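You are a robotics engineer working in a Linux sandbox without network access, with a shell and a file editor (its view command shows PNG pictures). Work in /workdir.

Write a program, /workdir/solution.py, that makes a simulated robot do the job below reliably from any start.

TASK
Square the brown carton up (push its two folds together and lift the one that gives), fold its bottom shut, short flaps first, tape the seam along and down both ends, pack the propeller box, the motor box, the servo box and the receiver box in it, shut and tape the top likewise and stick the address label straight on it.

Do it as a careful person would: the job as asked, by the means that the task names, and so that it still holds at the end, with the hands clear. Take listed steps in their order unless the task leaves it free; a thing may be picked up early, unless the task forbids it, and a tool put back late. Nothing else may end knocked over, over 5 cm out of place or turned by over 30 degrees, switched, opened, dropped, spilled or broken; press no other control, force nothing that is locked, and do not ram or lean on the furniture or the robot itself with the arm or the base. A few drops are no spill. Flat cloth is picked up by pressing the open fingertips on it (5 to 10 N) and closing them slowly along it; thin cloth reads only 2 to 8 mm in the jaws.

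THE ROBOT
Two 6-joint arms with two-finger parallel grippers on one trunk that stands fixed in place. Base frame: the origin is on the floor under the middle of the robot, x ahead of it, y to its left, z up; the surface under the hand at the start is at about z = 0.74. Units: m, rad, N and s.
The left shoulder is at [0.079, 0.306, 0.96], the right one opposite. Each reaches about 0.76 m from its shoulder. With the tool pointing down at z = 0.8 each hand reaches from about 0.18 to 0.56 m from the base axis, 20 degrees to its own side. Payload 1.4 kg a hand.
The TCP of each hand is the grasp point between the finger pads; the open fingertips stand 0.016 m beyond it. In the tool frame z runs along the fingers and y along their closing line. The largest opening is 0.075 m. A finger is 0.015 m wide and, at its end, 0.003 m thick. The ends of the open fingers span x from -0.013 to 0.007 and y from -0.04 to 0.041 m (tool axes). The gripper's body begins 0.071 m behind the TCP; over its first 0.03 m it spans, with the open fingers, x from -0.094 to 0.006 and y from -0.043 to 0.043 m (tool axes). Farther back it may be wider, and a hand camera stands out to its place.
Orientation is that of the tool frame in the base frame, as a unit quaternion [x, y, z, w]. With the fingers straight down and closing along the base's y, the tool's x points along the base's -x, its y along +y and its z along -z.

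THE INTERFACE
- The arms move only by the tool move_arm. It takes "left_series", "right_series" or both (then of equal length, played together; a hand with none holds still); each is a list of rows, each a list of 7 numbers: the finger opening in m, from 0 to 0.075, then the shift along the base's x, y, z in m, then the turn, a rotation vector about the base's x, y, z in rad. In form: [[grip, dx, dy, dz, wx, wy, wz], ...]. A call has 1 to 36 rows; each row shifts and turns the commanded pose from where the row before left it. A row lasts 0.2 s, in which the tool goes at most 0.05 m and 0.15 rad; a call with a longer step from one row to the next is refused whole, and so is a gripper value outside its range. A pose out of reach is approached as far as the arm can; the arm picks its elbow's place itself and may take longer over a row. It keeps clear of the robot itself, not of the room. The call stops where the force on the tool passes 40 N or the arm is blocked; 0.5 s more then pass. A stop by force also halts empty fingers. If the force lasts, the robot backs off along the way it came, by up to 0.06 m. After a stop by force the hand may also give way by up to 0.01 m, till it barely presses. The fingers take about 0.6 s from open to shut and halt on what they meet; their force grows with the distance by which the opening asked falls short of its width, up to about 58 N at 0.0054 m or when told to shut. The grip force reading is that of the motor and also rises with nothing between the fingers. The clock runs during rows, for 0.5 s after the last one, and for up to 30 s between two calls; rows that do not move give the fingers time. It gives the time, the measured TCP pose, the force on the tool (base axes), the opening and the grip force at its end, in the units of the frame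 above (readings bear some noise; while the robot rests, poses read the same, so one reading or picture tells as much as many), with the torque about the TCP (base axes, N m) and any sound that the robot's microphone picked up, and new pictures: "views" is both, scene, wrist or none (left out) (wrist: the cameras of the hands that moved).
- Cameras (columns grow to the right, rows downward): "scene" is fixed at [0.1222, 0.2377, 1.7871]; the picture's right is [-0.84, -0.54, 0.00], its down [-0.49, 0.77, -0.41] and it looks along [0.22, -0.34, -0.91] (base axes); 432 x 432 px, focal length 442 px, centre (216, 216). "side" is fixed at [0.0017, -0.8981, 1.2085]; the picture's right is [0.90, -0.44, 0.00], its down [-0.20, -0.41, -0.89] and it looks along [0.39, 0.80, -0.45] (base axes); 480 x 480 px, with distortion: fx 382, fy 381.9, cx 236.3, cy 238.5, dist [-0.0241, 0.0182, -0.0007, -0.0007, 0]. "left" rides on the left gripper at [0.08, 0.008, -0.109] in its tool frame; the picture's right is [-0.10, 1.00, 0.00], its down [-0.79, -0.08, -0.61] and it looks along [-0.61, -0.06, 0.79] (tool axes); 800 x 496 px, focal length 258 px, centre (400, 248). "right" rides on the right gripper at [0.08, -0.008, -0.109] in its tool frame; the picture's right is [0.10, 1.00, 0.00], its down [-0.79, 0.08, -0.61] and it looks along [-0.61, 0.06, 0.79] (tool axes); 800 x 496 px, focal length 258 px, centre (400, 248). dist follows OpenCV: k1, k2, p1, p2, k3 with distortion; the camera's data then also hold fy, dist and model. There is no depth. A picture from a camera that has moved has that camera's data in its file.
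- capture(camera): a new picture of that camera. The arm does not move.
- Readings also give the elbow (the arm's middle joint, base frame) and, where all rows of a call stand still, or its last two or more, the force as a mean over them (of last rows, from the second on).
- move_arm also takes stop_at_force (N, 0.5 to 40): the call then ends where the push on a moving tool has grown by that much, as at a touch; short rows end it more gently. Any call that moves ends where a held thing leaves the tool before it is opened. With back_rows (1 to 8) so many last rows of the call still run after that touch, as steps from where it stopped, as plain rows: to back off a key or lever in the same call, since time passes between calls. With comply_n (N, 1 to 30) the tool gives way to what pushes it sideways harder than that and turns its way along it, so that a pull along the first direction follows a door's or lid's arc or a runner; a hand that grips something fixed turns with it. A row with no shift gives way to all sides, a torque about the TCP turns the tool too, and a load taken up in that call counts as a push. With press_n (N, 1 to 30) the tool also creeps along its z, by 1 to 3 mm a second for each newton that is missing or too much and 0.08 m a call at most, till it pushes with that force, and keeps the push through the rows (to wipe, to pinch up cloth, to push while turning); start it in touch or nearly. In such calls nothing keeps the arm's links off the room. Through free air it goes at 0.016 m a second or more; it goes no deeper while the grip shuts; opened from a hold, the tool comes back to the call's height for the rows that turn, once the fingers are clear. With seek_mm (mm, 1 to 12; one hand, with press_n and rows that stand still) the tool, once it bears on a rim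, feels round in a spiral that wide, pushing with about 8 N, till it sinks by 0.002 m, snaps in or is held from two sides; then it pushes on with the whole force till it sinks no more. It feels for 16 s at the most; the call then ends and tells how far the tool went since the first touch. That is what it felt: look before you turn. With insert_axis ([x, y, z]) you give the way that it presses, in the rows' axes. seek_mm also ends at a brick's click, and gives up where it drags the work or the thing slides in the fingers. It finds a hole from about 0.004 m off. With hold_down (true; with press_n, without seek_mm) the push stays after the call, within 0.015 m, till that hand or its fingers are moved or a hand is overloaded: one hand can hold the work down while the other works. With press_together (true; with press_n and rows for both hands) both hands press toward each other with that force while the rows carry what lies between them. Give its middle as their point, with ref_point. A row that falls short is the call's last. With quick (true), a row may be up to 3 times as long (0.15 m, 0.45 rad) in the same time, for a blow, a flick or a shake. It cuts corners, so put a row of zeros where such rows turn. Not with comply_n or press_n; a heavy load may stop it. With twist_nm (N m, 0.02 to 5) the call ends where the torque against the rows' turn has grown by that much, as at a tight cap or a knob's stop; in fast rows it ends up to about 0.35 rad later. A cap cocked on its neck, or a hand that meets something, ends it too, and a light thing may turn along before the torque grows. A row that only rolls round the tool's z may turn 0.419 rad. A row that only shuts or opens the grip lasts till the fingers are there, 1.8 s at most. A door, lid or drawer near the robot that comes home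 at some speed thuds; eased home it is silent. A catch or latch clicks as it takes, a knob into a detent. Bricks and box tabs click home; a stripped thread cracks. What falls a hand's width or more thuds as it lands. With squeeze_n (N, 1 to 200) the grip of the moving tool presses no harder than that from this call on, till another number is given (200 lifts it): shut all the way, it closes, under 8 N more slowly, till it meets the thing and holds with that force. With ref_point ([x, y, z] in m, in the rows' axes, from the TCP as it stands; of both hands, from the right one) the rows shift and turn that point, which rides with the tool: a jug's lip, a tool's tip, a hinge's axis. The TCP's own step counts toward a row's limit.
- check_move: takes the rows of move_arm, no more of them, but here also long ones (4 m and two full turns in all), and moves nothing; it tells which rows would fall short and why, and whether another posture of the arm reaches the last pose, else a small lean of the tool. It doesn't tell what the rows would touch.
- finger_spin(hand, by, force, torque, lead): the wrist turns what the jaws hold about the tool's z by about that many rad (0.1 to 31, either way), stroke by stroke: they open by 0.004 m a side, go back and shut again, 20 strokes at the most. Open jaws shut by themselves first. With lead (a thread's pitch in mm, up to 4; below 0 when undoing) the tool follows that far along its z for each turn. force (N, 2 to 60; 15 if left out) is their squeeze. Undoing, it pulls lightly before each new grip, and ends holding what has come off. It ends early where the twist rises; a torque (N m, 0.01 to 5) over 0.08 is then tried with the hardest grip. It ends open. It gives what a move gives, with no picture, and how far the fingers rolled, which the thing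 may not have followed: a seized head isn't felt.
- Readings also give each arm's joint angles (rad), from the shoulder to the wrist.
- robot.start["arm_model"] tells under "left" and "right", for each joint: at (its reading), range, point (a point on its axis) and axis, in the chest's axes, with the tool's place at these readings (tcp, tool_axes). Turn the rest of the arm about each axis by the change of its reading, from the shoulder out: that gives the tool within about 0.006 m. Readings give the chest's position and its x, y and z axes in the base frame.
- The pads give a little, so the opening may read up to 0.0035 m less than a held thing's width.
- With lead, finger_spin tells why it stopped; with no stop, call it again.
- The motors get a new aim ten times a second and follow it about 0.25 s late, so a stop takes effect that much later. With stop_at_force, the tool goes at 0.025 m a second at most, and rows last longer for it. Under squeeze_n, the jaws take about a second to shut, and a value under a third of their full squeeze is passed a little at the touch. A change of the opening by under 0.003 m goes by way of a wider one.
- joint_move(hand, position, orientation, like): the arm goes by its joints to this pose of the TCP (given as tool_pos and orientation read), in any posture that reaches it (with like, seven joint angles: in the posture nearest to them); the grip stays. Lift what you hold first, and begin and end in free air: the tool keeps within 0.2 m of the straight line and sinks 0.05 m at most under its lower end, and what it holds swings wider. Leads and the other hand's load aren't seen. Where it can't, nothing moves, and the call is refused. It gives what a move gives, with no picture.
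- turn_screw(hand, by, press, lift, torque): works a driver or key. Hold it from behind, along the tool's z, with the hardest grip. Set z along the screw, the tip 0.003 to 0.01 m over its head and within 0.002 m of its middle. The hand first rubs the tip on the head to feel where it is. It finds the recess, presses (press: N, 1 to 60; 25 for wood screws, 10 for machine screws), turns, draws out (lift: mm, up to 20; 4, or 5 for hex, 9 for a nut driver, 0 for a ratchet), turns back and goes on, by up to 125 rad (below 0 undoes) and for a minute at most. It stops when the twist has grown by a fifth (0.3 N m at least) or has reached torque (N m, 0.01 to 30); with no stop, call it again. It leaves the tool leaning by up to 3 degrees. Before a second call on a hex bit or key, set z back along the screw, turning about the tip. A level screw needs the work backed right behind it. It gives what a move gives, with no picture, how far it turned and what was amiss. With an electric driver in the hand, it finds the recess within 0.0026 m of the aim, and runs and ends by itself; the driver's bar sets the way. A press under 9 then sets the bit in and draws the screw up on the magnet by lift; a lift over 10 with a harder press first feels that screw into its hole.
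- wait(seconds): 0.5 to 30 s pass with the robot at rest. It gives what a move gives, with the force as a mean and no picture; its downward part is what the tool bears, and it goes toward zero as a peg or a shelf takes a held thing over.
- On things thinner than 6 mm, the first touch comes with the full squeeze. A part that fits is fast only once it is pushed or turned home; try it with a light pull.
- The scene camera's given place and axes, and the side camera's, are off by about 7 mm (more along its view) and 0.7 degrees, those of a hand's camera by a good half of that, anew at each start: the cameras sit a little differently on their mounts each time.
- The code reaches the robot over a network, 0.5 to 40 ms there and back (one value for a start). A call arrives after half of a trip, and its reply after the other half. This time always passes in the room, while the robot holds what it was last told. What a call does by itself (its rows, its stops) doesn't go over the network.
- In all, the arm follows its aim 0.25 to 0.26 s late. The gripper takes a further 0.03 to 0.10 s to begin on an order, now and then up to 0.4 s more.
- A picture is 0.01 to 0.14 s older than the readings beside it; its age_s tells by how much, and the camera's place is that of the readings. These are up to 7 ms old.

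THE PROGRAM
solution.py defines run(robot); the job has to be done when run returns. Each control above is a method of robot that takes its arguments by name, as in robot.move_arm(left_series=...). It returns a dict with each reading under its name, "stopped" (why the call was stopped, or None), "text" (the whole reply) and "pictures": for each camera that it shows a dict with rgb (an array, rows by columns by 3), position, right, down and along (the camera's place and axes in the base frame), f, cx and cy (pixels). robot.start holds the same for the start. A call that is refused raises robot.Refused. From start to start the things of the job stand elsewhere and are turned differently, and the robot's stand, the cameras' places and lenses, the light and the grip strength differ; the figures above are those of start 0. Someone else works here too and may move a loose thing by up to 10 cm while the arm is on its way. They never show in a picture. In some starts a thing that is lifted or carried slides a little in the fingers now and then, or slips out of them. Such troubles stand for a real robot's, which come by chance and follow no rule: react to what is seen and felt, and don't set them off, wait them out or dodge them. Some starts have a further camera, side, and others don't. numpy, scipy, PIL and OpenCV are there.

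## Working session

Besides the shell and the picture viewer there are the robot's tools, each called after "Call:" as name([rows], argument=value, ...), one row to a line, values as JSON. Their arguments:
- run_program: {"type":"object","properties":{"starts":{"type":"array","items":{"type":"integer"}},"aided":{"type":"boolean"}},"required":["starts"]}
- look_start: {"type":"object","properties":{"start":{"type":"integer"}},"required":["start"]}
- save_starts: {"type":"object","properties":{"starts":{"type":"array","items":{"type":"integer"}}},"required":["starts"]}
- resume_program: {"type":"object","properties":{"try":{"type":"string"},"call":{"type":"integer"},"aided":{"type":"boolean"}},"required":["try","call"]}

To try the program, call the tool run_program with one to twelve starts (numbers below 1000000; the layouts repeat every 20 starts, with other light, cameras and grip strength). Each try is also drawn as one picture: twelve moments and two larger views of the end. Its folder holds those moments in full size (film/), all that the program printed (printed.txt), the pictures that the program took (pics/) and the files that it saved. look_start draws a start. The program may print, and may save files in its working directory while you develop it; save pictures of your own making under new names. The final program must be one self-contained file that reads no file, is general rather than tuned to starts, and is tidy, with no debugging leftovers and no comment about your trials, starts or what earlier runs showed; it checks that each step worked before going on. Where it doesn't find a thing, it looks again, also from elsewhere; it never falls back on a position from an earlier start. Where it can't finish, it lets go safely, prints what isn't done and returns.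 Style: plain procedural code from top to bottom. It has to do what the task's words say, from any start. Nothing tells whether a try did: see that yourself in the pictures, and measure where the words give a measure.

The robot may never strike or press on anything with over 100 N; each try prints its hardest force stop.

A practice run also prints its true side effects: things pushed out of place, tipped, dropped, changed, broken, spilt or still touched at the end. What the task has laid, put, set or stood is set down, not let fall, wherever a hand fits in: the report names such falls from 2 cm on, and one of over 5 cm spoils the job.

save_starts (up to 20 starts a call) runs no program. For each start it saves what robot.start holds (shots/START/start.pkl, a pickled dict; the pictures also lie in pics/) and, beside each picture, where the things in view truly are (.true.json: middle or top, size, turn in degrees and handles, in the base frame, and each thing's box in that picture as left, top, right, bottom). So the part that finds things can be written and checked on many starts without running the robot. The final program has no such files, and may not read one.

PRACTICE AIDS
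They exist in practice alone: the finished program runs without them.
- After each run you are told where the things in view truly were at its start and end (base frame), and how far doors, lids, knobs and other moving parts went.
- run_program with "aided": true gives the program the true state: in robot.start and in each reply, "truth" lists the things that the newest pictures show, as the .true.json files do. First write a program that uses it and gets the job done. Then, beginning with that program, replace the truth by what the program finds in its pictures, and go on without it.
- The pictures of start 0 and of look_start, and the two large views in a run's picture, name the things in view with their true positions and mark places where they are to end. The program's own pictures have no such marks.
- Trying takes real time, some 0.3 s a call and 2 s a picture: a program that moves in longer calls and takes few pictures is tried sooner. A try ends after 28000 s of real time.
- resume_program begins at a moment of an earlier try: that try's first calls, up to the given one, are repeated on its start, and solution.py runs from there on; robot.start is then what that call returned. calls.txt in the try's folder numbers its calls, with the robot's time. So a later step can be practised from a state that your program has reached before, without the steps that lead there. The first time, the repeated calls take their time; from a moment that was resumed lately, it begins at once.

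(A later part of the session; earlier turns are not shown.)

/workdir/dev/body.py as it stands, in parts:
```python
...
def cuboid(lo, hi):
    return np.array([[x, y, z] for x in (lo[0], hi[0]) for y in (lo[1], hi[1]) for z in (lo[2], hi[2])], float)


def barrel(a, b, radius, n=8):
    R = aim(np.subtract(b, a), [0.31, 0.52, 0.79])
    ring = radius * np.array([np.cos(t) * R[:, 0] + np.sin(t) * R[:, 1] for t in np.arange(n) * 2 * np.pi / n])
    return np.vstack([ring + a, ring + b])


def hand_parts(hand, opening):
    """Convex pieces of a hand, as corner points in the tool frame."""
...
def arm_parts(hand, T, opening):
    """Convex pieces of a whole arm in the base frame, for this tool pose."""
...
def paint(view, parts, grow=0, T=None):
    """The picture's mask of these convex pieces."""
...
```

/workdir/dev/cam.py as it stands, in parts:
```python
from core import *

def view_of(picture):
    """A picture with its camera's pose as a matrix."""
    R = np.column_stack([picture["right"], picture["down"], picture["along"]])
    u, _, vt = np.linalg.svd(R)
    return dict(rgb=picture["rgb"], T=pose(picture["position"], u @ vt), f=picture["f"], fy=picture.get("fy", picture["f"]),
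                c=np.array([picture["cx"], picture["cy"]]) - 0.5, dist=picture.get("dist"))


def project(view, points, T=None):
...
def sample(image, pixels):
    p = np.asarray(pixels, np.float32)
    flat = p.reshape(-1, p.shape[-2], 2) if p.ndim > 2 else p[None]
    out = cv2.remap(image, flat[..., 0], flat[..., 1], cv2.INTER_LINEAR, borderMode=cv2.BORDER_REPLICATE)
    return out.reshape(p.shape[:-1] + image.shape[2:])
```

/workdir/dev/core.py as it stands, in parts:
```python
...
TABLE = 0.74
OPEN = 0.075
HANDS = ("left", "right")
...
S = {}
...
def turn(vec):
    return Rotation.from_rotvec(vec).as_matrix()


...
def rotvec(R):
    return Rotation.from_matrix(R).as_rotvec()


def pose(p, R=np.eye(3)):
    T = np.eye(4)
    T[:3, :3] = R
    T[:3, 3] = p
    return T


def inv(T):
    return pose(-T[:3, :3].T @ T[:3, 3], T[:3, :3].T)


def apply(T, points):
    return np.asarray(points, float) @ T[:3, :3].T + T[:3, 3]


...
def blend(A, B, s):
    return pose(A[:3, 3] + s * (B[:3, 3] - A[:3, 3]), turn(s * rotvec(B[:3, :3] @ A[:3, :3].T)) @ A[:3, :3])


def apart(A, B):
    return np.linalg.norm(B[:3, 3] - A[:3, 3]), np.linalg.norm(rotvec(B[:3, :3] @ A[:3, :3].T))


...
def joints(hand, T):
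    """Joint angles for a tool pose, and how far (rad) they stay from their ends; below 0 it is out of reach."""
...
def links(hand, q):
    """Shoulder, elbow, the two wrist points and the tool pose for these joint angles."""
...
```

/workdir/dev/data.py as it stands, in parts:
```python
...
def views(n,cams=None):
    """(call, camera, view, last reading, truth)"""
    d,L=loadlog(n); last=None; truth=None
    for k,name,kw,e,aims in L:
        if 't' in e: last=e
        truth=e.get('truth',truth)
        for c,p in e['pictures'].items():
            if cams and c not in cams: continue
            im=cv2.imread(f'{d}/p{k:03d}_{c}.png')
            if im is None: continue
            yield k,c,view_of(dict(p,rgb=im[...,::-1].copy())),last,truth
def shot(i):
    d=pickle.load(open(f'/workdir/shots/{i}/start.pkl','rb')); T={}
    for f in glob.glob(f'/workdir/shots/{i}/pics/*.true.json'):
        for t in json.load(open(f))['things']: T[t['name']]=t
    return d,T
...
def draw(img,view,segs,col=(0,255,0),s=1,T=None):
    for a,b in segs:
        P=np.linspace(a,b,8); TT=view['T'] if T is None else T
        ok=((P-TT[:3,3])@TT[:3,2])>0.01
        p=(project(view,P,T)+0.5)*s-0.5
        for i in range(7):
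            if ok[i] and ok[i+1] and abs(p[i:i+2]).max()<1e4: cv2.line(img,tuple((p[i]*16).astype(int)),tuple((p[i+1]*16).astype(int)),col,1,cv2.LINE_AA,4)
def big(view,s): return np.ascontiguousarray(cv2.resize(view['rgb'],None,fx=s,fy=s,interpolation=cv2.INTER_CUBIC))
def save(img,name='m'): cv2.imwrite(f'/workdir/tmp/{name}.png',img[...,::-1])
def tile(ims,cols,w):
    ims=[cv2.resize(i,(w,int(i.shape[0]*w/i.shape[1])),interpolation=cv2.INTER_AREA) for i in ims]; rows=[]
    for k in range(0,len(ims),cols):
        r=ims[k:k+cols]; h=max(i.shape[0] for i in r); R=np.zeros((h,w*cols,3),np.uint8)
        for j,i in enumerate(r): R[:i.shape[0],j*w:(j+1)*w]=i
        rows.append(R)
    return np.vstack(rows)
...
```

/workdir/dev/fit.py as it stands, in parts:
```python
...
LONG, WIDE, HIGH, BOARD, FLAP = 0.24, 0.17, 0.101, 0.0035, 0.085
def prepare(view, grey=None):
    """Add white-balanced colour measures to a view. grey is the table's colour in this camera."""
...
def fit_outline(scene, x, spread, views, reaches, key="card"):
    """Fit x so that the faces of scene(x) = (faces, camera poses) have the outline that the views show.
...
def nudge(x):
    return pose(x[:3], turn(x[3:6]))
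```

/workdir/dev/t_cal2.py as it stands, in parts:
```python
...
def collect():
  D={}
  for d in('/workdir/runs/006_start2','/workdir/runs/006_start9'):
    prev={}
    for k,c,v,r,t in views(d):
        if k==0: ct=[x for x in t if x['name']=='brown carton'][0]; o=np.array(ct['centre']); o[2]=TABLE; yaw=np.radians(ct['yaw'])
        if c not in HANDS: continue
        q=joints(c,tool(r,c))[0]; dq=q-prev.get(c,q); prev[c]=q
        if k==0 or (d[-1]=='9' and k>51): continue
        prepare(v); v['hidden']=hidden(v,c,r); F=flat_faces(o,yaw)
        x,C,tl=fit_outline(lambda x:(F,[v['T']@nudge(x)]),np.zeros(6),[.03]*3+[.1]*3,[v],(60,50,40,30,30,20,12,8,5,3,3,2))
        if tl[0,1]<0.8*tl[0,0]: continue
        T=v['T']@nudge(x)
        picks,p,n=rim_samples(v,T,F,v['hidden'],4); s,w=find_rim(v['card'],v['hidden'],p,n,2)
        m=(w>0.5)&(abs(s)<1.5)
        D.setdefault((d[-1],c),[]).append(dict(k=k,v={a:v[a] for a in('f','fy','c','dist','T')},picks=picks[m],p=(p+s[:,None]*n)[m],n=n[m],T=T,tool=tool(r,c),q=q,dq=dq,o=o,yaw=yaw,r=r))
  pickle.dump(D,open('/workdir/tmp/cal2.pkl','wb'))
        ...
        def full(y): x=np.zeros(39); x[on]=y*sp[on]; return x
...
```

View /workdir/start0/pics/000_scene.png

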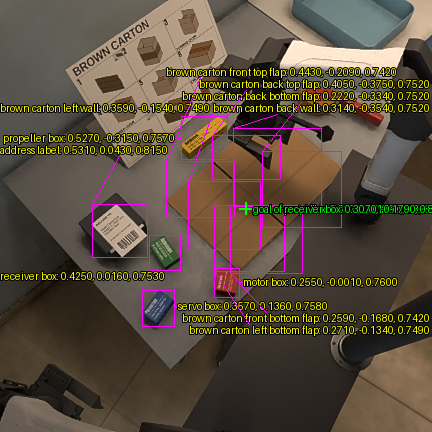

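View /workdir/start0/pics/000_side.png

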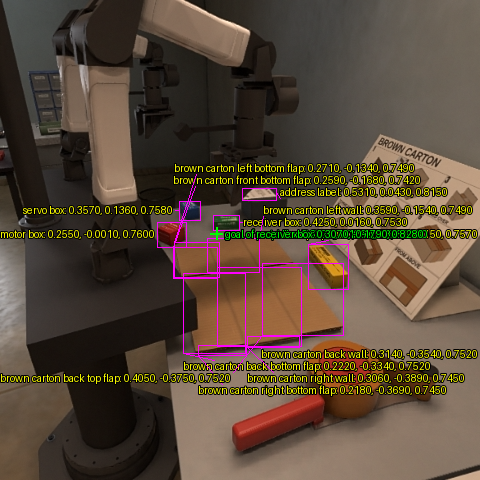

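```bash
cd /workdir/dev; mkdir -p old; mv t_*.py old/; cat > motion.py <<'EOF'
from core import *


class Trouble(Exception):
    """A step did not work."""


def as_read(hand, reading=None):
    r = reading or S["reading"]
    return pose(r[hand + "_tool_pos"], Rotation.from_quat(r[hand + "_orientation"]).as_matrix())


def corrected(hand, T, offset):
    return links(hand, joints(hand, T)[0] + offset)[-1]


def measured(hand):
    return corrected(hand, as_read(hand), S["offset"][hand])


def force(hand):
    return np.array(S["reading"][hand + "_force"])


def gap(hand):
    return S["reading"][hand + "_finger_gap"]


def aimed(hand):
    return corrected(hand, S["sent"][hand], S["offset"][hand])


def begin(robot):
    S.update(robot=robot, reading=robot.start, offset={h: np.zeros(6) for h in HANDS}, grey={})
    S["sent"] = {h: as_read(h) for h in HANDS}
    S["grip"] = {h: min(OPEN, gap(h)) for h in HANDS}
    S["mount"] = {h: inv(as_read(h)) @ view_of(robot.start["pictures"][h])["T"] for h in HANDS}
    S["mount"].update({c: view_of(p)["T"] for c, p in robot.start["pictures"].items() if c not in HANDS})


def line(A, B, speed=0.2, spin=0.62):
    """The poses, one a row, that lead from A to B."""
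    d, a = apart(A, B)
    n = max(1, int(np.ceil(max(d / (0.2 * speed), a / (0.2 * spin)) - 1e-6)))
    return [blend(A, B, (i + 1) / n) for i in range(n)]


def route(hand, stops, speed=0.2, spin=0.62):
    rows, last = [], aimed(hand)
    for T in stops:
        rows += line(last, T, speed, spin)
        last = T
    return rows


def play(paths, grips=None, **options):
    """Play one pose a row for each hand in paths. Tells whether all rows ran."""
    n = max(len(p) for p in paths.values())
    paths = {h: list(p) + [p[-1]] * (n - len(p)) for h, p in paths.items()}
    grips = {h: np.broadcast_to((grips or {}).get(h, S["grip"][h]), n) for h in paths}
    for h, path in paths.items():
        if min(joints(h, T)[1] for T in path) < -0.08:
            raise Trouble(f"the {h} hand cannot reach that far")
    for i in range(0, n, 36):
        series = {}
        for h, path in paths.items():
            rows, last = [], S["sent"][h]
            for T, g in zip(path[i:i + 36], grips[h][i:]):
                T = corrected(h, T, -S["offset"][h])
                d, a = apart(last, T)
                T = blend(last, T, min(1, 0.0499 / (d + 1e-9), 0.1499 / (a + 1e-9)))
                rows.append([float(v) for v in (g, *(T[:3, 3] - last[:3, 3]), *rotvec(T[:3, :3] @ last[:3, :3].T))])
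                last = T
            series[h + "_series"] = rows
            S["sent"][h], S["grip"][h] = last, rows[-1][0]
        S["reading"] = r = S["robot"].move_arm(**series, **options)
        if r["stopped"] or "short by" in r["text"]:
            for h in paths:
                S["sent"][h] = as_read(h)
            return False
    return True


def go(hand, *stops, grip=None, speed=0.2, spin=0.62, **options):
    return play({hand: route(hand, stops, speed, spin)}, None if grip is None else {hand: grip}, **options)


def go_both(left, right, grips=None, speed=0.2, spin=0.62, **options):
    """Take both hands through their lists of poses, in step."""
    paths, last = {h: [] for h in HANDS}, {h: aimed(h) for h in HANDS}
    for pair in zip(left, right):
        n = max(len(line(last[h], T, speed, spin)) for h, T in zip(HANDS, pair))
        for h, T in zip(HANDS, pair):
            paths[h] += [blend(last[h], T, (i + 1) / n) for i in range(n)]
            last[h] = T
    return play(paths, grips, **options)
EOF
sed -i 's/^from core import \*$/from cam import */' motion.py
cat > survey.py <<'EOF'
from fit import *
from motion import *

BEAM = cuboid((-0.07, -0.44, 0.79), (0.158, 0.44, 0.862))
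POST = barrel((-0.047, 0, 0.86), (-0.047, 0, 1.7), 0.03)


def frame(x, y, yaw, z=TABLE):
    return pose([x, y, z], turn(yaw * Z))


def look(camera):
    """A new picture with its corrected camera pose, its colour measures and a mask of the robot."""
    return seen(camera, S["robot"].capture(camera=camera)["pictures"][camera])


def seen(camera, picture):
    view = view_of(picture)
    view["camera"] = camera
    view["T"] = measured(camera) @ S["mount"][camera] if camera in HANDS else S["mount"][camera]
    prepare(view, S["grey"].get(camera))
    others = [p for h in HANDS if h != camera for p in arm_parts(h, measured(h), gap(h))]
    view["hidden"] = paint(view, others + [BEAM, POST], 16 if camera in HANDS else 5)
    if camera in HANDS:
        view["read"] = as_read(camera)
        view["hidden"] |= paint(view, [apply(measured(camera), p) for p in hand_parts(camera, gap(camera))[:6]], 14)
    return view


def flat_faces():
    """The upper layer of the flat carton. Its middle is the origin, y points to the left fold, x to the top flaps."""
    left, slot = (LONG + WIDE) / 2 + 0.0016, (LONG - WIDE) / 2

    def quad(y0, y1, x0, x1):
        return [[x, y, np.interp(y, [slot, left], [0.0135, 0.007])] for x, y in ((x0, y0), (x0, y1), (x1, y1), (x1, y0))]

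    faces = [quad(slot, left, -0.047, 0.047), quad(-left, slot, -HIGH / 2, HIGH / 2)]
    for s in (-1, 1):
        faces += [quad(slot + 0.0033, left - 0.0037, s * 0.047, s * 0.1358), quad(0.0037 - left, slot - 0.0033, s * HIGH / 2, s * 0.1358)]
    return np.array(faces)


def table_map(view, image, height, step=0.005):
    """The picture laid out on a level plane: its values, where they are known, and the places of the cells."""
    cells = np.dstack([*np.meshgrid(np.arange(-0.05, 0.9, step), np.arange(-0.85, 0.5, step), indexing="ij")])
    cells = np.dstack([cells, np.full(cells.shape[:2], height)])
    px = project(view, cells)
    known = ((cells - view["T"][:3, 3]) @ view["T"][:3, 2] > 0.03) & ((px > 1) & (px < np.array(image.shape[1::-1]) - 2)).all(-1)
    return sample(image, px), known & (sample(view["hidden"], px) == 0), cells


def match_flat(view, near=None):
    """The place (x, y, yaw) where the flat carton's outline best covers the brown of a picture, and how well."""
    like, known, cells = table_map(view, view["card"][..., 1], TABLE + 0.01)
    vote = ((2 * like - 1) * known).astype(np.float32)
    allowed = (cells[..., 0] > 0.15) & (cells[..., 0] < 0.7) & (np.abs(cells[..., 1]) < 0.5)
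    if near is not None:
        allowed &= np.linalg.norm(cells[..., :2] - near[:2], axis=-1) < 0.13
    grid = np.dstack(np.meshgrid(*[np.arange(-58, 59) * 0.005] * 2, indexing="ij"))
    best = (-np.inf,)
    for yaw in np.radians(np.arange(-45, 46, 3)) if near is None else near[2] + np.radians(np.arange(-15, 16, 3)):
        beyond = (np.abs(grid @ turn(yaw * Z)[:2, :2]) - [0.1358, 0.205]).max(-1)
        kernel = np.where(beyond < 0, np.where(beyond > -0.025, 1, 0.3), np.where(beyond < 0.025, -1, 0)).astype(np.float32)
        score = np.where(allowed, cv2.filter2D(vote, -1, kernel / np.abs(kernel).sum(), borderType=cv2.BORDER_CONSTANT), -1)
        k = np.unravel_index(score.argmax(), score.shape)
        if score[k] > best[0]:
            best = (score[k], np.array([*cells[k][:2], yaw]))
    return best[1], best[0]


def find_flat(view):
    place, score = match_flat(view)
    place, _, tally = fit_outline(lambda x: (apply(frame(*x), flat_faces()), [view["T"]]), place, [0.02, 0.02, 0.1], [view], (6, 4, 3, 2))
    return place, score, tally[0]
EOF
cat > devtools.py <<'EOF'
"""Development only: logging wrapper round the robot, checkpoints."""
import pickle, time, os, sys, glob, numpy as np
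from core import *
from motion import *
np.set_printoptions(precision=4, suppress=True, linewidth=200)
KNOWN=('t','stops so far','left_','right_','chest','truth','pictures','text','stopped','taken','left joints allow','right joints allow')
class Logged:
    def __init__(s, robot):
        s.r=robot; s.out=open('log.txt','w',buffering=1); s.std=sys.stdout; sys.stdout=s.out; s.start=robot.start; s.Refused=robot.Refused; s.log=[]; s.n=0; s.t0=time.time(); s.quiet=False
    def keep(s,name,kw,r):
        e={k:v for k,v in r.items() if k!='pictures'}
        e['pictures']={c:{k:v for k,v in p.items() if k!='rgb'} for c,p in r.get('pictures',{}).items()}
        if 'truth' in r:
            S['truth']=r['truth']; S.setdefault('known',{}).update({t['name']:t for t in r['truth']})
        with open('log.pkl','ab') as f: pickle.dump((s.n,name,kw,e,{k:v for k,v in S.items() if k not in('robot','reading','truth','known')}),f)
        for c,p in r.get('pictures',{}).items(): cv2.imwrite(f'p{s.n:03d}_{c}.png',p['rgb'][...,::-1],[cv2.IMWRITE_PNG_COMPRESSION,1])
    def __getattr__(s,name):
        f=getattr(s.r,name)
        def g(**kw):
            r=f(**kw); s.n+=1; s.keep(name,kw,r)
            if name!='capture':
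                extra={k:v for k,v in r.items() if not (k=='t' or k.startswith(KNOWN[1:]))}
                out=f"#{s.n} t={r.get('t')} "
                for h in HANDS:
                    if h+'_series' in kw or kw.get('hand')==h:
                        T=corrected(h,as_read(h,r),S['offset'][h]); A=aimed(h)
                        out+=f"{h[0].upper()} p={np.round(T[:3,3],3)} e={np.round((T[:3,3]-A[:3,3])*1000).astype(int)} a={np.degrees(apart(A,T)[1]):.1f} F={np.round(r[h+'_force']).astype(int)} g={r[h+'_finger_gap']} "
                if r.get('stopped'): out+=' STOP '+str(r['stopped']).replace('the force on the tool ','').replace('stopped in ','').split(';')[0][:90]
                if extra: out+=' '+str(extra)
                if not s.quiet or extra or r.get('stopped'): print(out)
            return r
        return g
def thing(name):
    return S['known'].get(name)
def angles(tag=''):
    if 'truth' not in S: return
    print('   ',tag,' '.join(sorted(''.join(w[0] for w in t['name'].split()[2:4]).upper()+'=%d'%t['now'] for t in S['truth'] if 'now' in t)), [v for k,v in (thing('brown carton') or {}).items() if k in('centre','yaw','tilt')])
def snap(*cams):
    out=[S['robot'].capture(camera=c) for c in cams if c in S['mount']]
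    print('    pics',S['robot'].n,cams)
def mark(tag):
    """Checkpoint: resume_program(try, call) at the printed call restores S."""
    r=S['reading']=S['robot'].wait(seconds=0.5)
    key='%.3f_%.4f_%.4f'%(r['t'],r['left_tool_pos'][0],r['right_tool_pos'][1])
    os.makedirs('/workdir/tmp/ck',exist_ok=True)
    pickle.dump((tag,S['robot'].n,{k:v for k,v in S.items() if k not in('robot','reading')}),open(f'/workdir/tmp/ck/{key}.pkl','wb'))
    print('== MARK',tag,'call',S['robot'].n,'wall %.0f'%(time.time()-S['robot'].t0))
def boot(robot):
    """Begin afresh, or pick up a checkpoint. Returns its tag."""
    L=Logged(robot); r=robot.start; tag=None
    if r['t']>0.2:
        fs=glob.glob('/workdir/tmp/ck/*.pkl'); me=np.array([r['t'],r['left_tool_pos'][0],r['right_tool_pos'][1]])
        d=[np.abs((np.array([float(v) for v in os.path.basename(f)[:-4].split('_')])-me)*[1,100,100]).sum() for f in fs]
        print('checkpoint distance',min(d))
        tag,n,saved=pickle.load(open(fs[int(np.argmin(d))],'rb')); S.update(saved); S.update(robot=L,reading=r); L.n=n
    else: begin(L)
    L.keep('start',{},r)
    return tag
EOF
cat > t_flat.py <<'EOF'
from data import *
from survey import *
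class R: pass
ims=[]
for i in range(20):
    d,T=shot(i); r=R(); r.start=d; begin(r)
    v=seen('scene',d['pictures']['scene']); p,s,t=find_flat(v)
    c=T['brown carton']; yaw=np.radians(c['yaw']+90); K=frame(*c['centre'][:2],yaw); o=apply(K,[0,-0.085,0])
    print(i,np.round(p,3),'%.2f'%s,t,np.round((p[:2]-o[:2])*1e3),np.round(np.degrees(p[2]-yaw),1),v['grey'])
    img=big(v,1); img[v['hidden']>0]//=2; F=apply(frame(*p),flat_faces()); draw(img,v,[(f[i],f[(i+1)%4]) for f in F for i in range(4)]); ims.append(img)
save(tile(ims,5,300))
EOF
python t_flat.py
```

```text
0 [ 0.33  -0.287 -0.23 ] 0.64 [56 39] [ -2. -17.] -0.2 [108.5619  97.8396  87.5744]
1 [ 0.337 -0.068 -0.212] 0.90 [89 69] [5. 3.] 0.9 [125.7422 115.7246 103.4204]
2 [ 0.387 -0.119 -0.219] 0.64 [59 48] [5. 2.] 0.5 [116.5386 106.9548  97.0488]
3 [ 0.443 -0.169 -0.324] 0.58 [57 43] [4. 1.] 0.4 [116.1621 107.2621  93.9116]
4 [ 0.298 -0.222 -0.136] 0.46 [40 28] [1. 0.] 0.2 [99.4859 92.3695 81.8332]
5 [ 0.353 -0.215 -0.006] 0.78 [76 45] [ 18. -18.] 0.6 [122.2283 108.8544  96.9571]
6 [ 0.449 -0.195 -0.168] 0.93 [88 58] [ -4. -16.] -0.6 [128.459  116.0289 107.5917]
7 [ 0.331 -0.166 -0.221] 0.65 [56 51] [-1.  5.] 0.3 [137.9329 127.2574 116.3887]
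8 [ 0.335 -0.143 -0.154] 0.71 [81 45] [-3. -3.] 0.2 [106.1868 105.6206 102.2587]
9 [ 0.327 -0.214 -0.216] 0.54 [47 36] [-5.  7.] 0.6 [139.0871 129.6448 119.9205]
10 [ 0.391 -0.18  -0.322] 0.90 [74 48] [-5.  0.] -0.5 [116.517  105.7131  96.6014]
11 [ 0.314 -0.126 -0.303] 0.45 [56 32] [5. 2.] -0.4 [112.6688 104.16    96.5814]
12 [ 0.467 -0.186 -0.193] 0.79 [77 56] [ 8. -3.] 0.9 [151.675  117.1639  96.4163]
13 [ 0.339 -0.168 -0.3  ] 0.47 [56 45] [-2. 11.] 0.8 [141.7717 125.272  111.8328]
14 [ 0.362 -0.27  -0.097] 0.62 [55 42] [-1. 18.] -0.6 [113.616  102.0104  89.2888]
15 [ 0.354 -0.06  -0.06 ] 0.59 [73 43] [ -8. -10.] -0.5 [115.4245 103.6954  91.7329]
16 [ 0.256 -0.223 -0.045] 0.53 [51 49] [-0.  9.] 0.4 [103.0581  98.861   93.0162]
17 [ 0.383 -0.213 -0.234] 0.64 [65 55] [1. 8.] -0.4 [106.4256  92.3048  82.4839]
18 [ 0.314 -0.19   0.101] 0.53 [55 33] [-4. 10.] 0.8 [101.1537  97.8253  91.7447]
19 [ 0.386 -0.222 -0.217] 0.92 [85 67] [ 4. -1.] 0.6 [121.1795 107.0362  94.1508]
```

View /workdir/tmp/m.png

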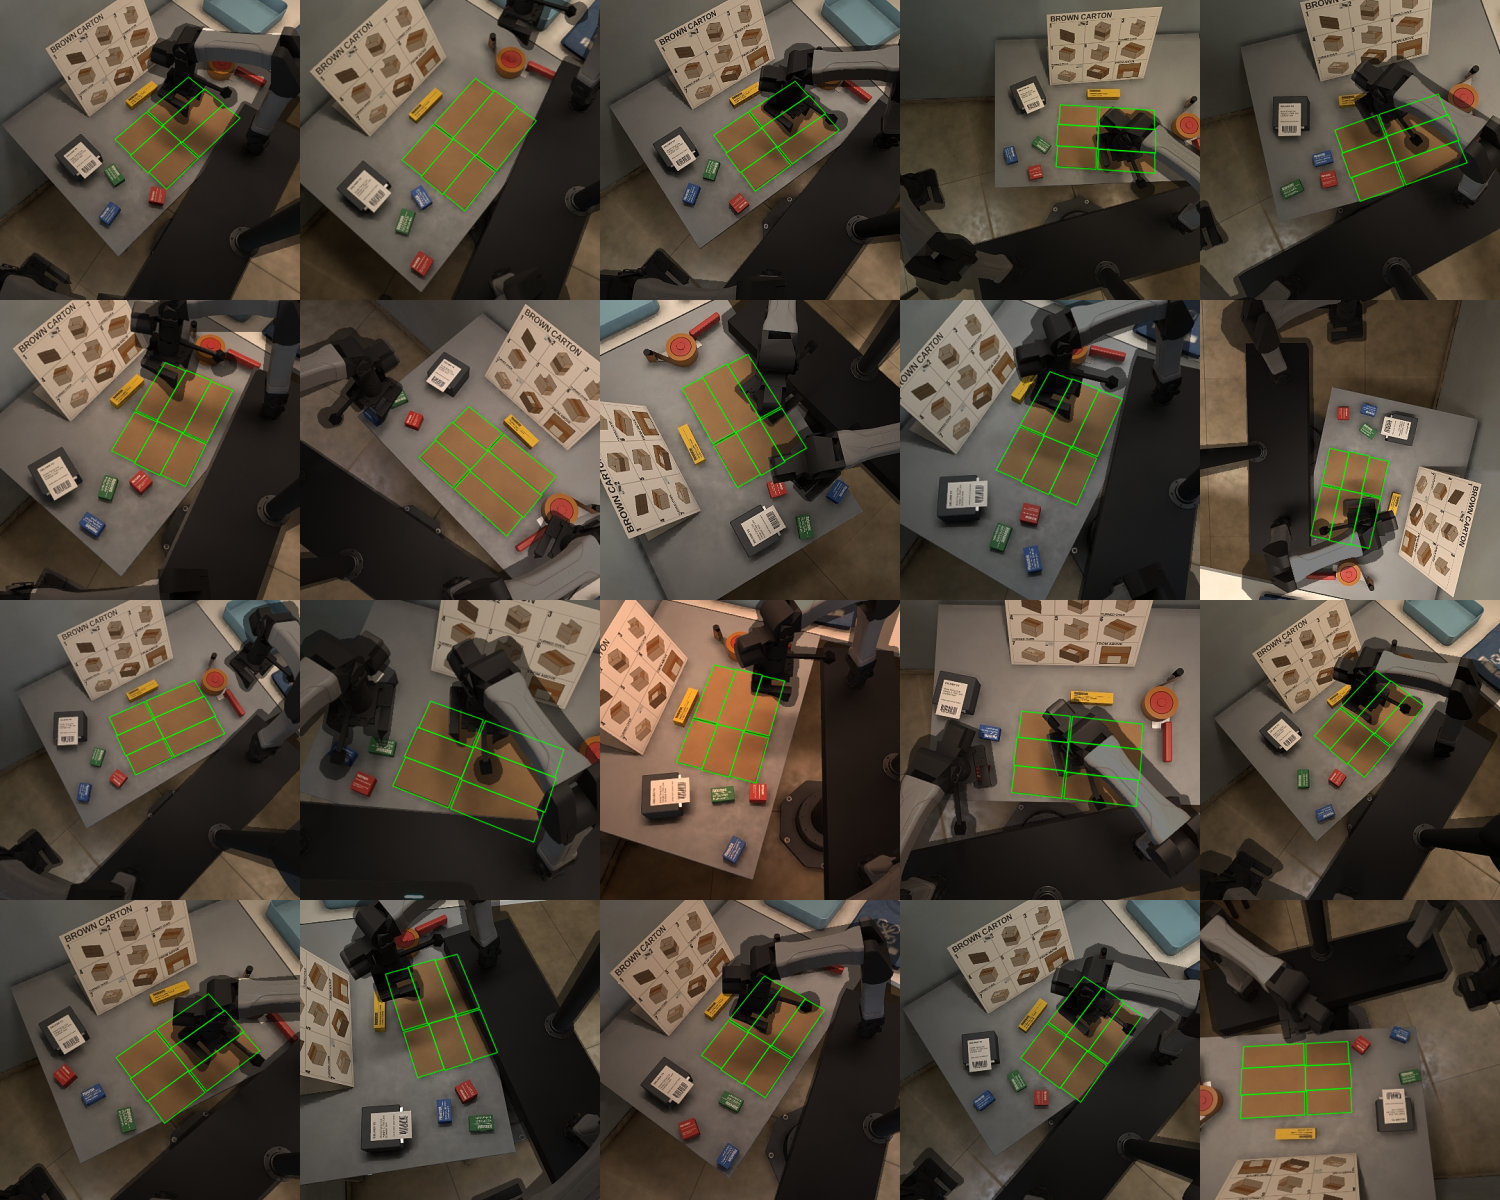

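```bash
cd /workdir/dev; cat >> survey.py <<'EOF'


def sweep(hand, q0, q1):
    """The rows that take the arm from one set of joint angles to another."""
    fine = [links(hand, q0 + s * (q1 - q0))[-1] for s in np.linspace(0, 1, 13)]
    n = int(np.ceil(12 * max(max(d / 0.046, a / 0.14) for d, a in map(apart, fine, fine[1:])))) or 1
    return [links(hand, q0 + s * (q1 - q0))[-1] for s in np.arange(1, n + 1) / n]


def parking(hand):
    return pose([0.27, 0.42 if hand == "left" else -0.5, 0.98], aim([0.15, 0, -1], -X))


def viewpoints(hand, K, count):
    """Joint angles, as unlike as may be, from which the hand's camera sees the flat carton at K, with free ways between them."""
    def roomy(T):
        P = np.vstack(arm_parts(hand, T, OPEN)[:-2])
        behind = apply(inv(K), P)[:, 0]
        return (joints(hand, T)[1] > 0.1 and P[:, 2].min() > 0.875 and behind.max() < 0.23 and (P[:, 0] + (P[:, 2] > 0.92) * 0.06).min() > 0.19
                and (P[:, 1].max() < 0.22 if hand == "right" else P[:, 1].min() > -0.28))

    pool = []
    for d in np.stack(np.meshgrid([-0.2, -0.1, 0, 0.1], np.arange(-0.32, 0.33, 0.08), [0.24, 0.32, 0.4]), -1).reshape(-1, 3):
        for roll in range(0, 360, 45):
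            T = pose(K[:3, 3] + d, aim(-d, Y) @ rot(Z, roll) @ rot(X, -12)) @ inv(S["mount"][hand])
            if np.linalg.norm(d) < 0.46 and joints(hand, T)[1] > 0.1 and roomy(T):
                pool.append(joints(hand, T)[0])
    home = joints(hand, parking(hand))[0]
    pool, chosen = np.array(pool), []
    while len(chosen) < count and len(pool):
        spread = np.min([np.linalg.norm((pool - q) * [2, 2, 2, 1, 1, 0.6], axis=1) for q in chosen or [home]], 0)
        k = spread.argmax() if chosen else spread.argmin()
        if all(P[:, 2].min() > 0.86 for q in chosen + [home] for P in arm_parts(hand, links(hand, (q + pool[k]) / 2)[-1], OPEN)[:6]):
            chosen.append(pool[k])
        pool = np.delete(pool, k, 0)
    order = [home]
    while chosen:
        order.append(chosen.pop(np.argmin([np.abs(q - order[-1]).max() for q in chosen])))
    return order[1:]


def sight(view, place):
    """The camera's pose relative to the flat carton, with its covariance, or None if the outline does not fit."""
    faces = flat_faces()
    T = inv(frame(*match_flat(view, place)[0])) @ view["T"]
    wide = view["camera"] in HANDS
    x, C, tally = fit_outline(lambda x: (faces, [T @ nudge(x)]), np.zeros(6), [0.03] * 3 + [0.1 if wide else 0.03] * 3, [view],
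                              (24, 18, 12, 8, 5, 3, 3, 2) if wide else (4, 3, 2, 2))
    if tally[0, 1] > max(30, 0.6 * tally[0, 0]):
        return view["camera"], view.get("read"), T @ nudge(x), C


def fingertips(hand, views):
    """Where the corners of the open fingertips show in the hand's camera, or None."""
    red = np.percentile([v["rgb"][..., 0] for v in views], 75, axis=0).astype(np.float32)
    tips = []
    for u, v in project(views[0], TIPS, S["mount"][hand]):
        x0, y0 = int(u) - 28, int(v) - 32
        patch = cv2.resize(red[y0:y0 + 64, x0:x0 + 56], None, fx=4, fy=4, interpolation=cv2.INTER_CUBIC)
        dark, light = np.percentile(patch[-40:], 15), np.median(patch[:40])
        if light < 1.8 * dark:
            return None
        labels = cv2.connectedComponents((patch < 0.45 * dark + 0.55 * light).astype(np.uint8))[1]
        ys, xs = np.nonzero(labels == np.bincount(labels[-1][labels[-1] > 0]).argmax())
        if ys.min() < 8:
            return None
        tips.append([x0 + (xs[ys < ys.min() + 8].mean() + 0.5) / 4 - 0.5, y0 + ys.min() / 4 - 0.5])
    return views[0], np.array(tips)


def calibrate(sightings, tips, place, mounts):
    """Fit the joints' offsets, the cameras' mounts and the carton's place to the sightings."""
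    cameras = (*HANDS, "scene")
    spread = np.r_[[0.1, 0.1, 0.3], [0.04] * 12, ([0.004] * 3 + [0.007] * 3) * 2, [0.008] * 3 + [0.012] * 3]
    play = np.diag([0.0012] * 3 + [0.005] * 3) ** 2
    whiten = [np.linalg.inv(np.linalg.cholesky(C + play * (c in HANDS))) for c, _, _, C in sightings]

    def split(y):
        x = y * spread
        return place + x[:3], dict(zip(HANDS, x[3:15].reshape(2, 6))), {c: mounts[c] @ nudge(n) for c, n in zip(cameras, x[15:].reshape(3, 6))}

    def misses(y):
        at, offset, mount = split(y)
        out = []
        for (c, read, T, _), W in zip(sightings, whiten):
            D = inv(frame(*at) @ T) @ (corrected(c, read, offset[c]) @ mount[c] if c in HANDS else mount[c])
            out.append(W @ np.r_[D[:3, 3], rotvec(D[:3, :3])])
        out += [(project(t[0], TIPS, mount[h]) - t[1]).ravel() / 1.2 for h, t in tips.items() if t]
        return np.concatenate(out + [y])

    fit = least_squares(misses, np.zeros(len(spread)), loss="soft_l1", f_scale=2.5, max_nfev=12)
    at, S["offset"], mount = split(fit.x)
    S["mount"].update(mount)
    return at, np.sqrt((fit.fun[:6 * len(sightings)].reshape(-1, 6) ** 2).mean(1))


def survey():
    """Look at the flat carton from many sides to learn how the arms and cameras truly stand. Gives the carton's place."""
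    mounts = dict(S["mount"])
    go_both([parking("left")], [parking("right")], {h: OPEN for h in HANDS})
    scene = look("scene")
    S["grey"]["scene"] = scene["grey"]
    guess = place = find_flat(scene)[0]
    sightings, tips = [s for s in [sight(scene, place)] if s], {}
    for hand in HANDS:
        views = []
        for q in viewpoints(hand, frame(*place), 7):
            play({hand: sweep(hand, joints(hand, aimed(hand))[0], q)})
            views.append(look(hand))
            found = sight(views[-1], place)
            if found:
                sightings.append(found)
                place, misfit = calibrate(sightings, tips, guess, mounts)
            print(hand, bool(found), place, np.round(misfit, 1))
        S["grey"][hand] = np.median([v["grey"] for v in views], 0)
        tips[hand] = fingertips(hand, views)
        play({hand: sweep(hand, joints(hand, aimed(hand))[0], joints(hand, parking(hand))[0])})
    place, misfit = calibrate(sightings, tips, guess, mounts)
    print(place, np.round(misfit, 1), {h: t and t[1] for h, t in tips.items()})
    for c in mounts:
        D = inv(mounts[c]) @ S["mount"][c]
        print(c, np.round(np.degrees(S["offset"].get(c, 0)), 1), np.round(D[:3, 3] * 1e3, 1), np.round(np.degrees(rotvec(D[:3, :3])), 2))
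    return place
EOF
sed -i 's/^POST = .*/&\nTIPS = np.array([[0.005, -0.039, 0.015], [0.005, 0.039, 0.015]])/' survey.py
cat > t_vp.py <<'EOF'
from data import *
from survey import *
import time
class R: pass
for i in (0,1,12,16):
    d,T=shot(i); r=R(); r.start=d; begin(r)
    c=T['brown carton']; yaw=np.radians(c['yaw']+90); K=frame(*c['centre'][:2],yaw)@pose([0,-0.085,0])
    for h in HANDS:
        t=time.time(); Q=viewpoints(h,K,7); q0=joints(h,parking(h))[0]; print(i,h,'%.1fs'%(time.time()-t),joints(h,parking(h))[1],sum(len(sweep(h,a,b)) for a,b in zip([q0]+Q,Q+[q0])))
        if i==0:
            for q in Q: T_=links(h,q)[-1]; print(np.round(np.degrees(q)),T_[:3,3],T_[:3,2])
EOF
python t_vp.py
cat > ../solution.py <<'EOF'
import sys; sys.path.insert(0,'/workdir/dev')
from devtools import *
from survey import *
def run(robot):
    boot(robot); S['robot'].quiet=True
    S['place']=p=survey()
    c=thing('brown carton'); yaw=np.radians(c['yaw']+90); o=apply(frame(*c['centre'][:2],yaw),[0,-0.085,0])
    print('err',np.round((p[:2]-o[:2])*1e3,1),np.degrees(p[2]-yaw))
    mark('surveyed')
EOF
```

```text
0 left 0.8s 0.3311374023407805 69
[-40.  50.  55.  68. -37.   6.] [ 0.3502 -0.0685  0.914 ] [-0.3055 -0.5365 -0.7867]
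[-51.  31.  79.  48. -17.  31.] [ 0.3323 -0.0731  0.9202] [ 0.0014 -0.4609 -0.8875]
[-57.  57.  37.  70. -10.  26.] [ 0.3323 -0.1435  0.9035] [ 0.0014 -0.3308 -0.9437]
[-26.  34.  98.  34. -64. -78.] [ 0.3497 -0.0324  0.9524] [-0.3075 -0.8532 -0.4212]
[-49.  29.  94.  26. -30. -97.] [ 0.2872 -0.1519  0.9425] [-0.0901 -0.6638 -0.7424]
[ -56.   42.   68.   46.  -19. -103.] [ 0.2889 -0.204   0.9371] [-0.0532 -0.5063 -0.8607]
[-29.  66.  42.  74. -64. -81.] [ 0.4132 -0.0937  0.9407] [-0.459 -0.773 -0.438]
0 right 1.3s 0.3107220506541353 78
[-29.  16. 106.  76.  25.  11.] [ 0.2899 -0.3371  0.9372] [-0.0531  0.5081 -0.8596]
[-34.  25. 105.  76.  32.  54.] [ 0.3325 -0.3434  0.9237] [ 0.0003  0.64   -0.7684]
[-39.  25.  98.  82.  35. 104.] [ 0.3763 -0.39    0.9421] [ 0.0905  0.665  -0.7413]
[19. 15. 98. 79. -8. 30.] [ 0.2955 -0.2213  0.9431] [-0.1535 -0.2088 -0.9659]
[ 31.  18. 105.  71. -22. -51.] [ 0.3312 -0.2449  0.9259] [-0.0003 -0.4346 -0.9006]
[ 37.  23.  97.  77. -26. -96.] [ 0.3739 -0.2046  0.9372] [ 0.0531 -0.5081 -0.8596]
1 left 1.2s 0.3311374023407805 79
1 right 1.4s 0.3107220506541353 78
12 left 0.9s 0.3311374023407805 68
12 right 1.3s 0.3107220506541353 70
16 left 0.8s 0.3311374023407805 62
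16 right 0.8s 0.3107220506541353 43
```

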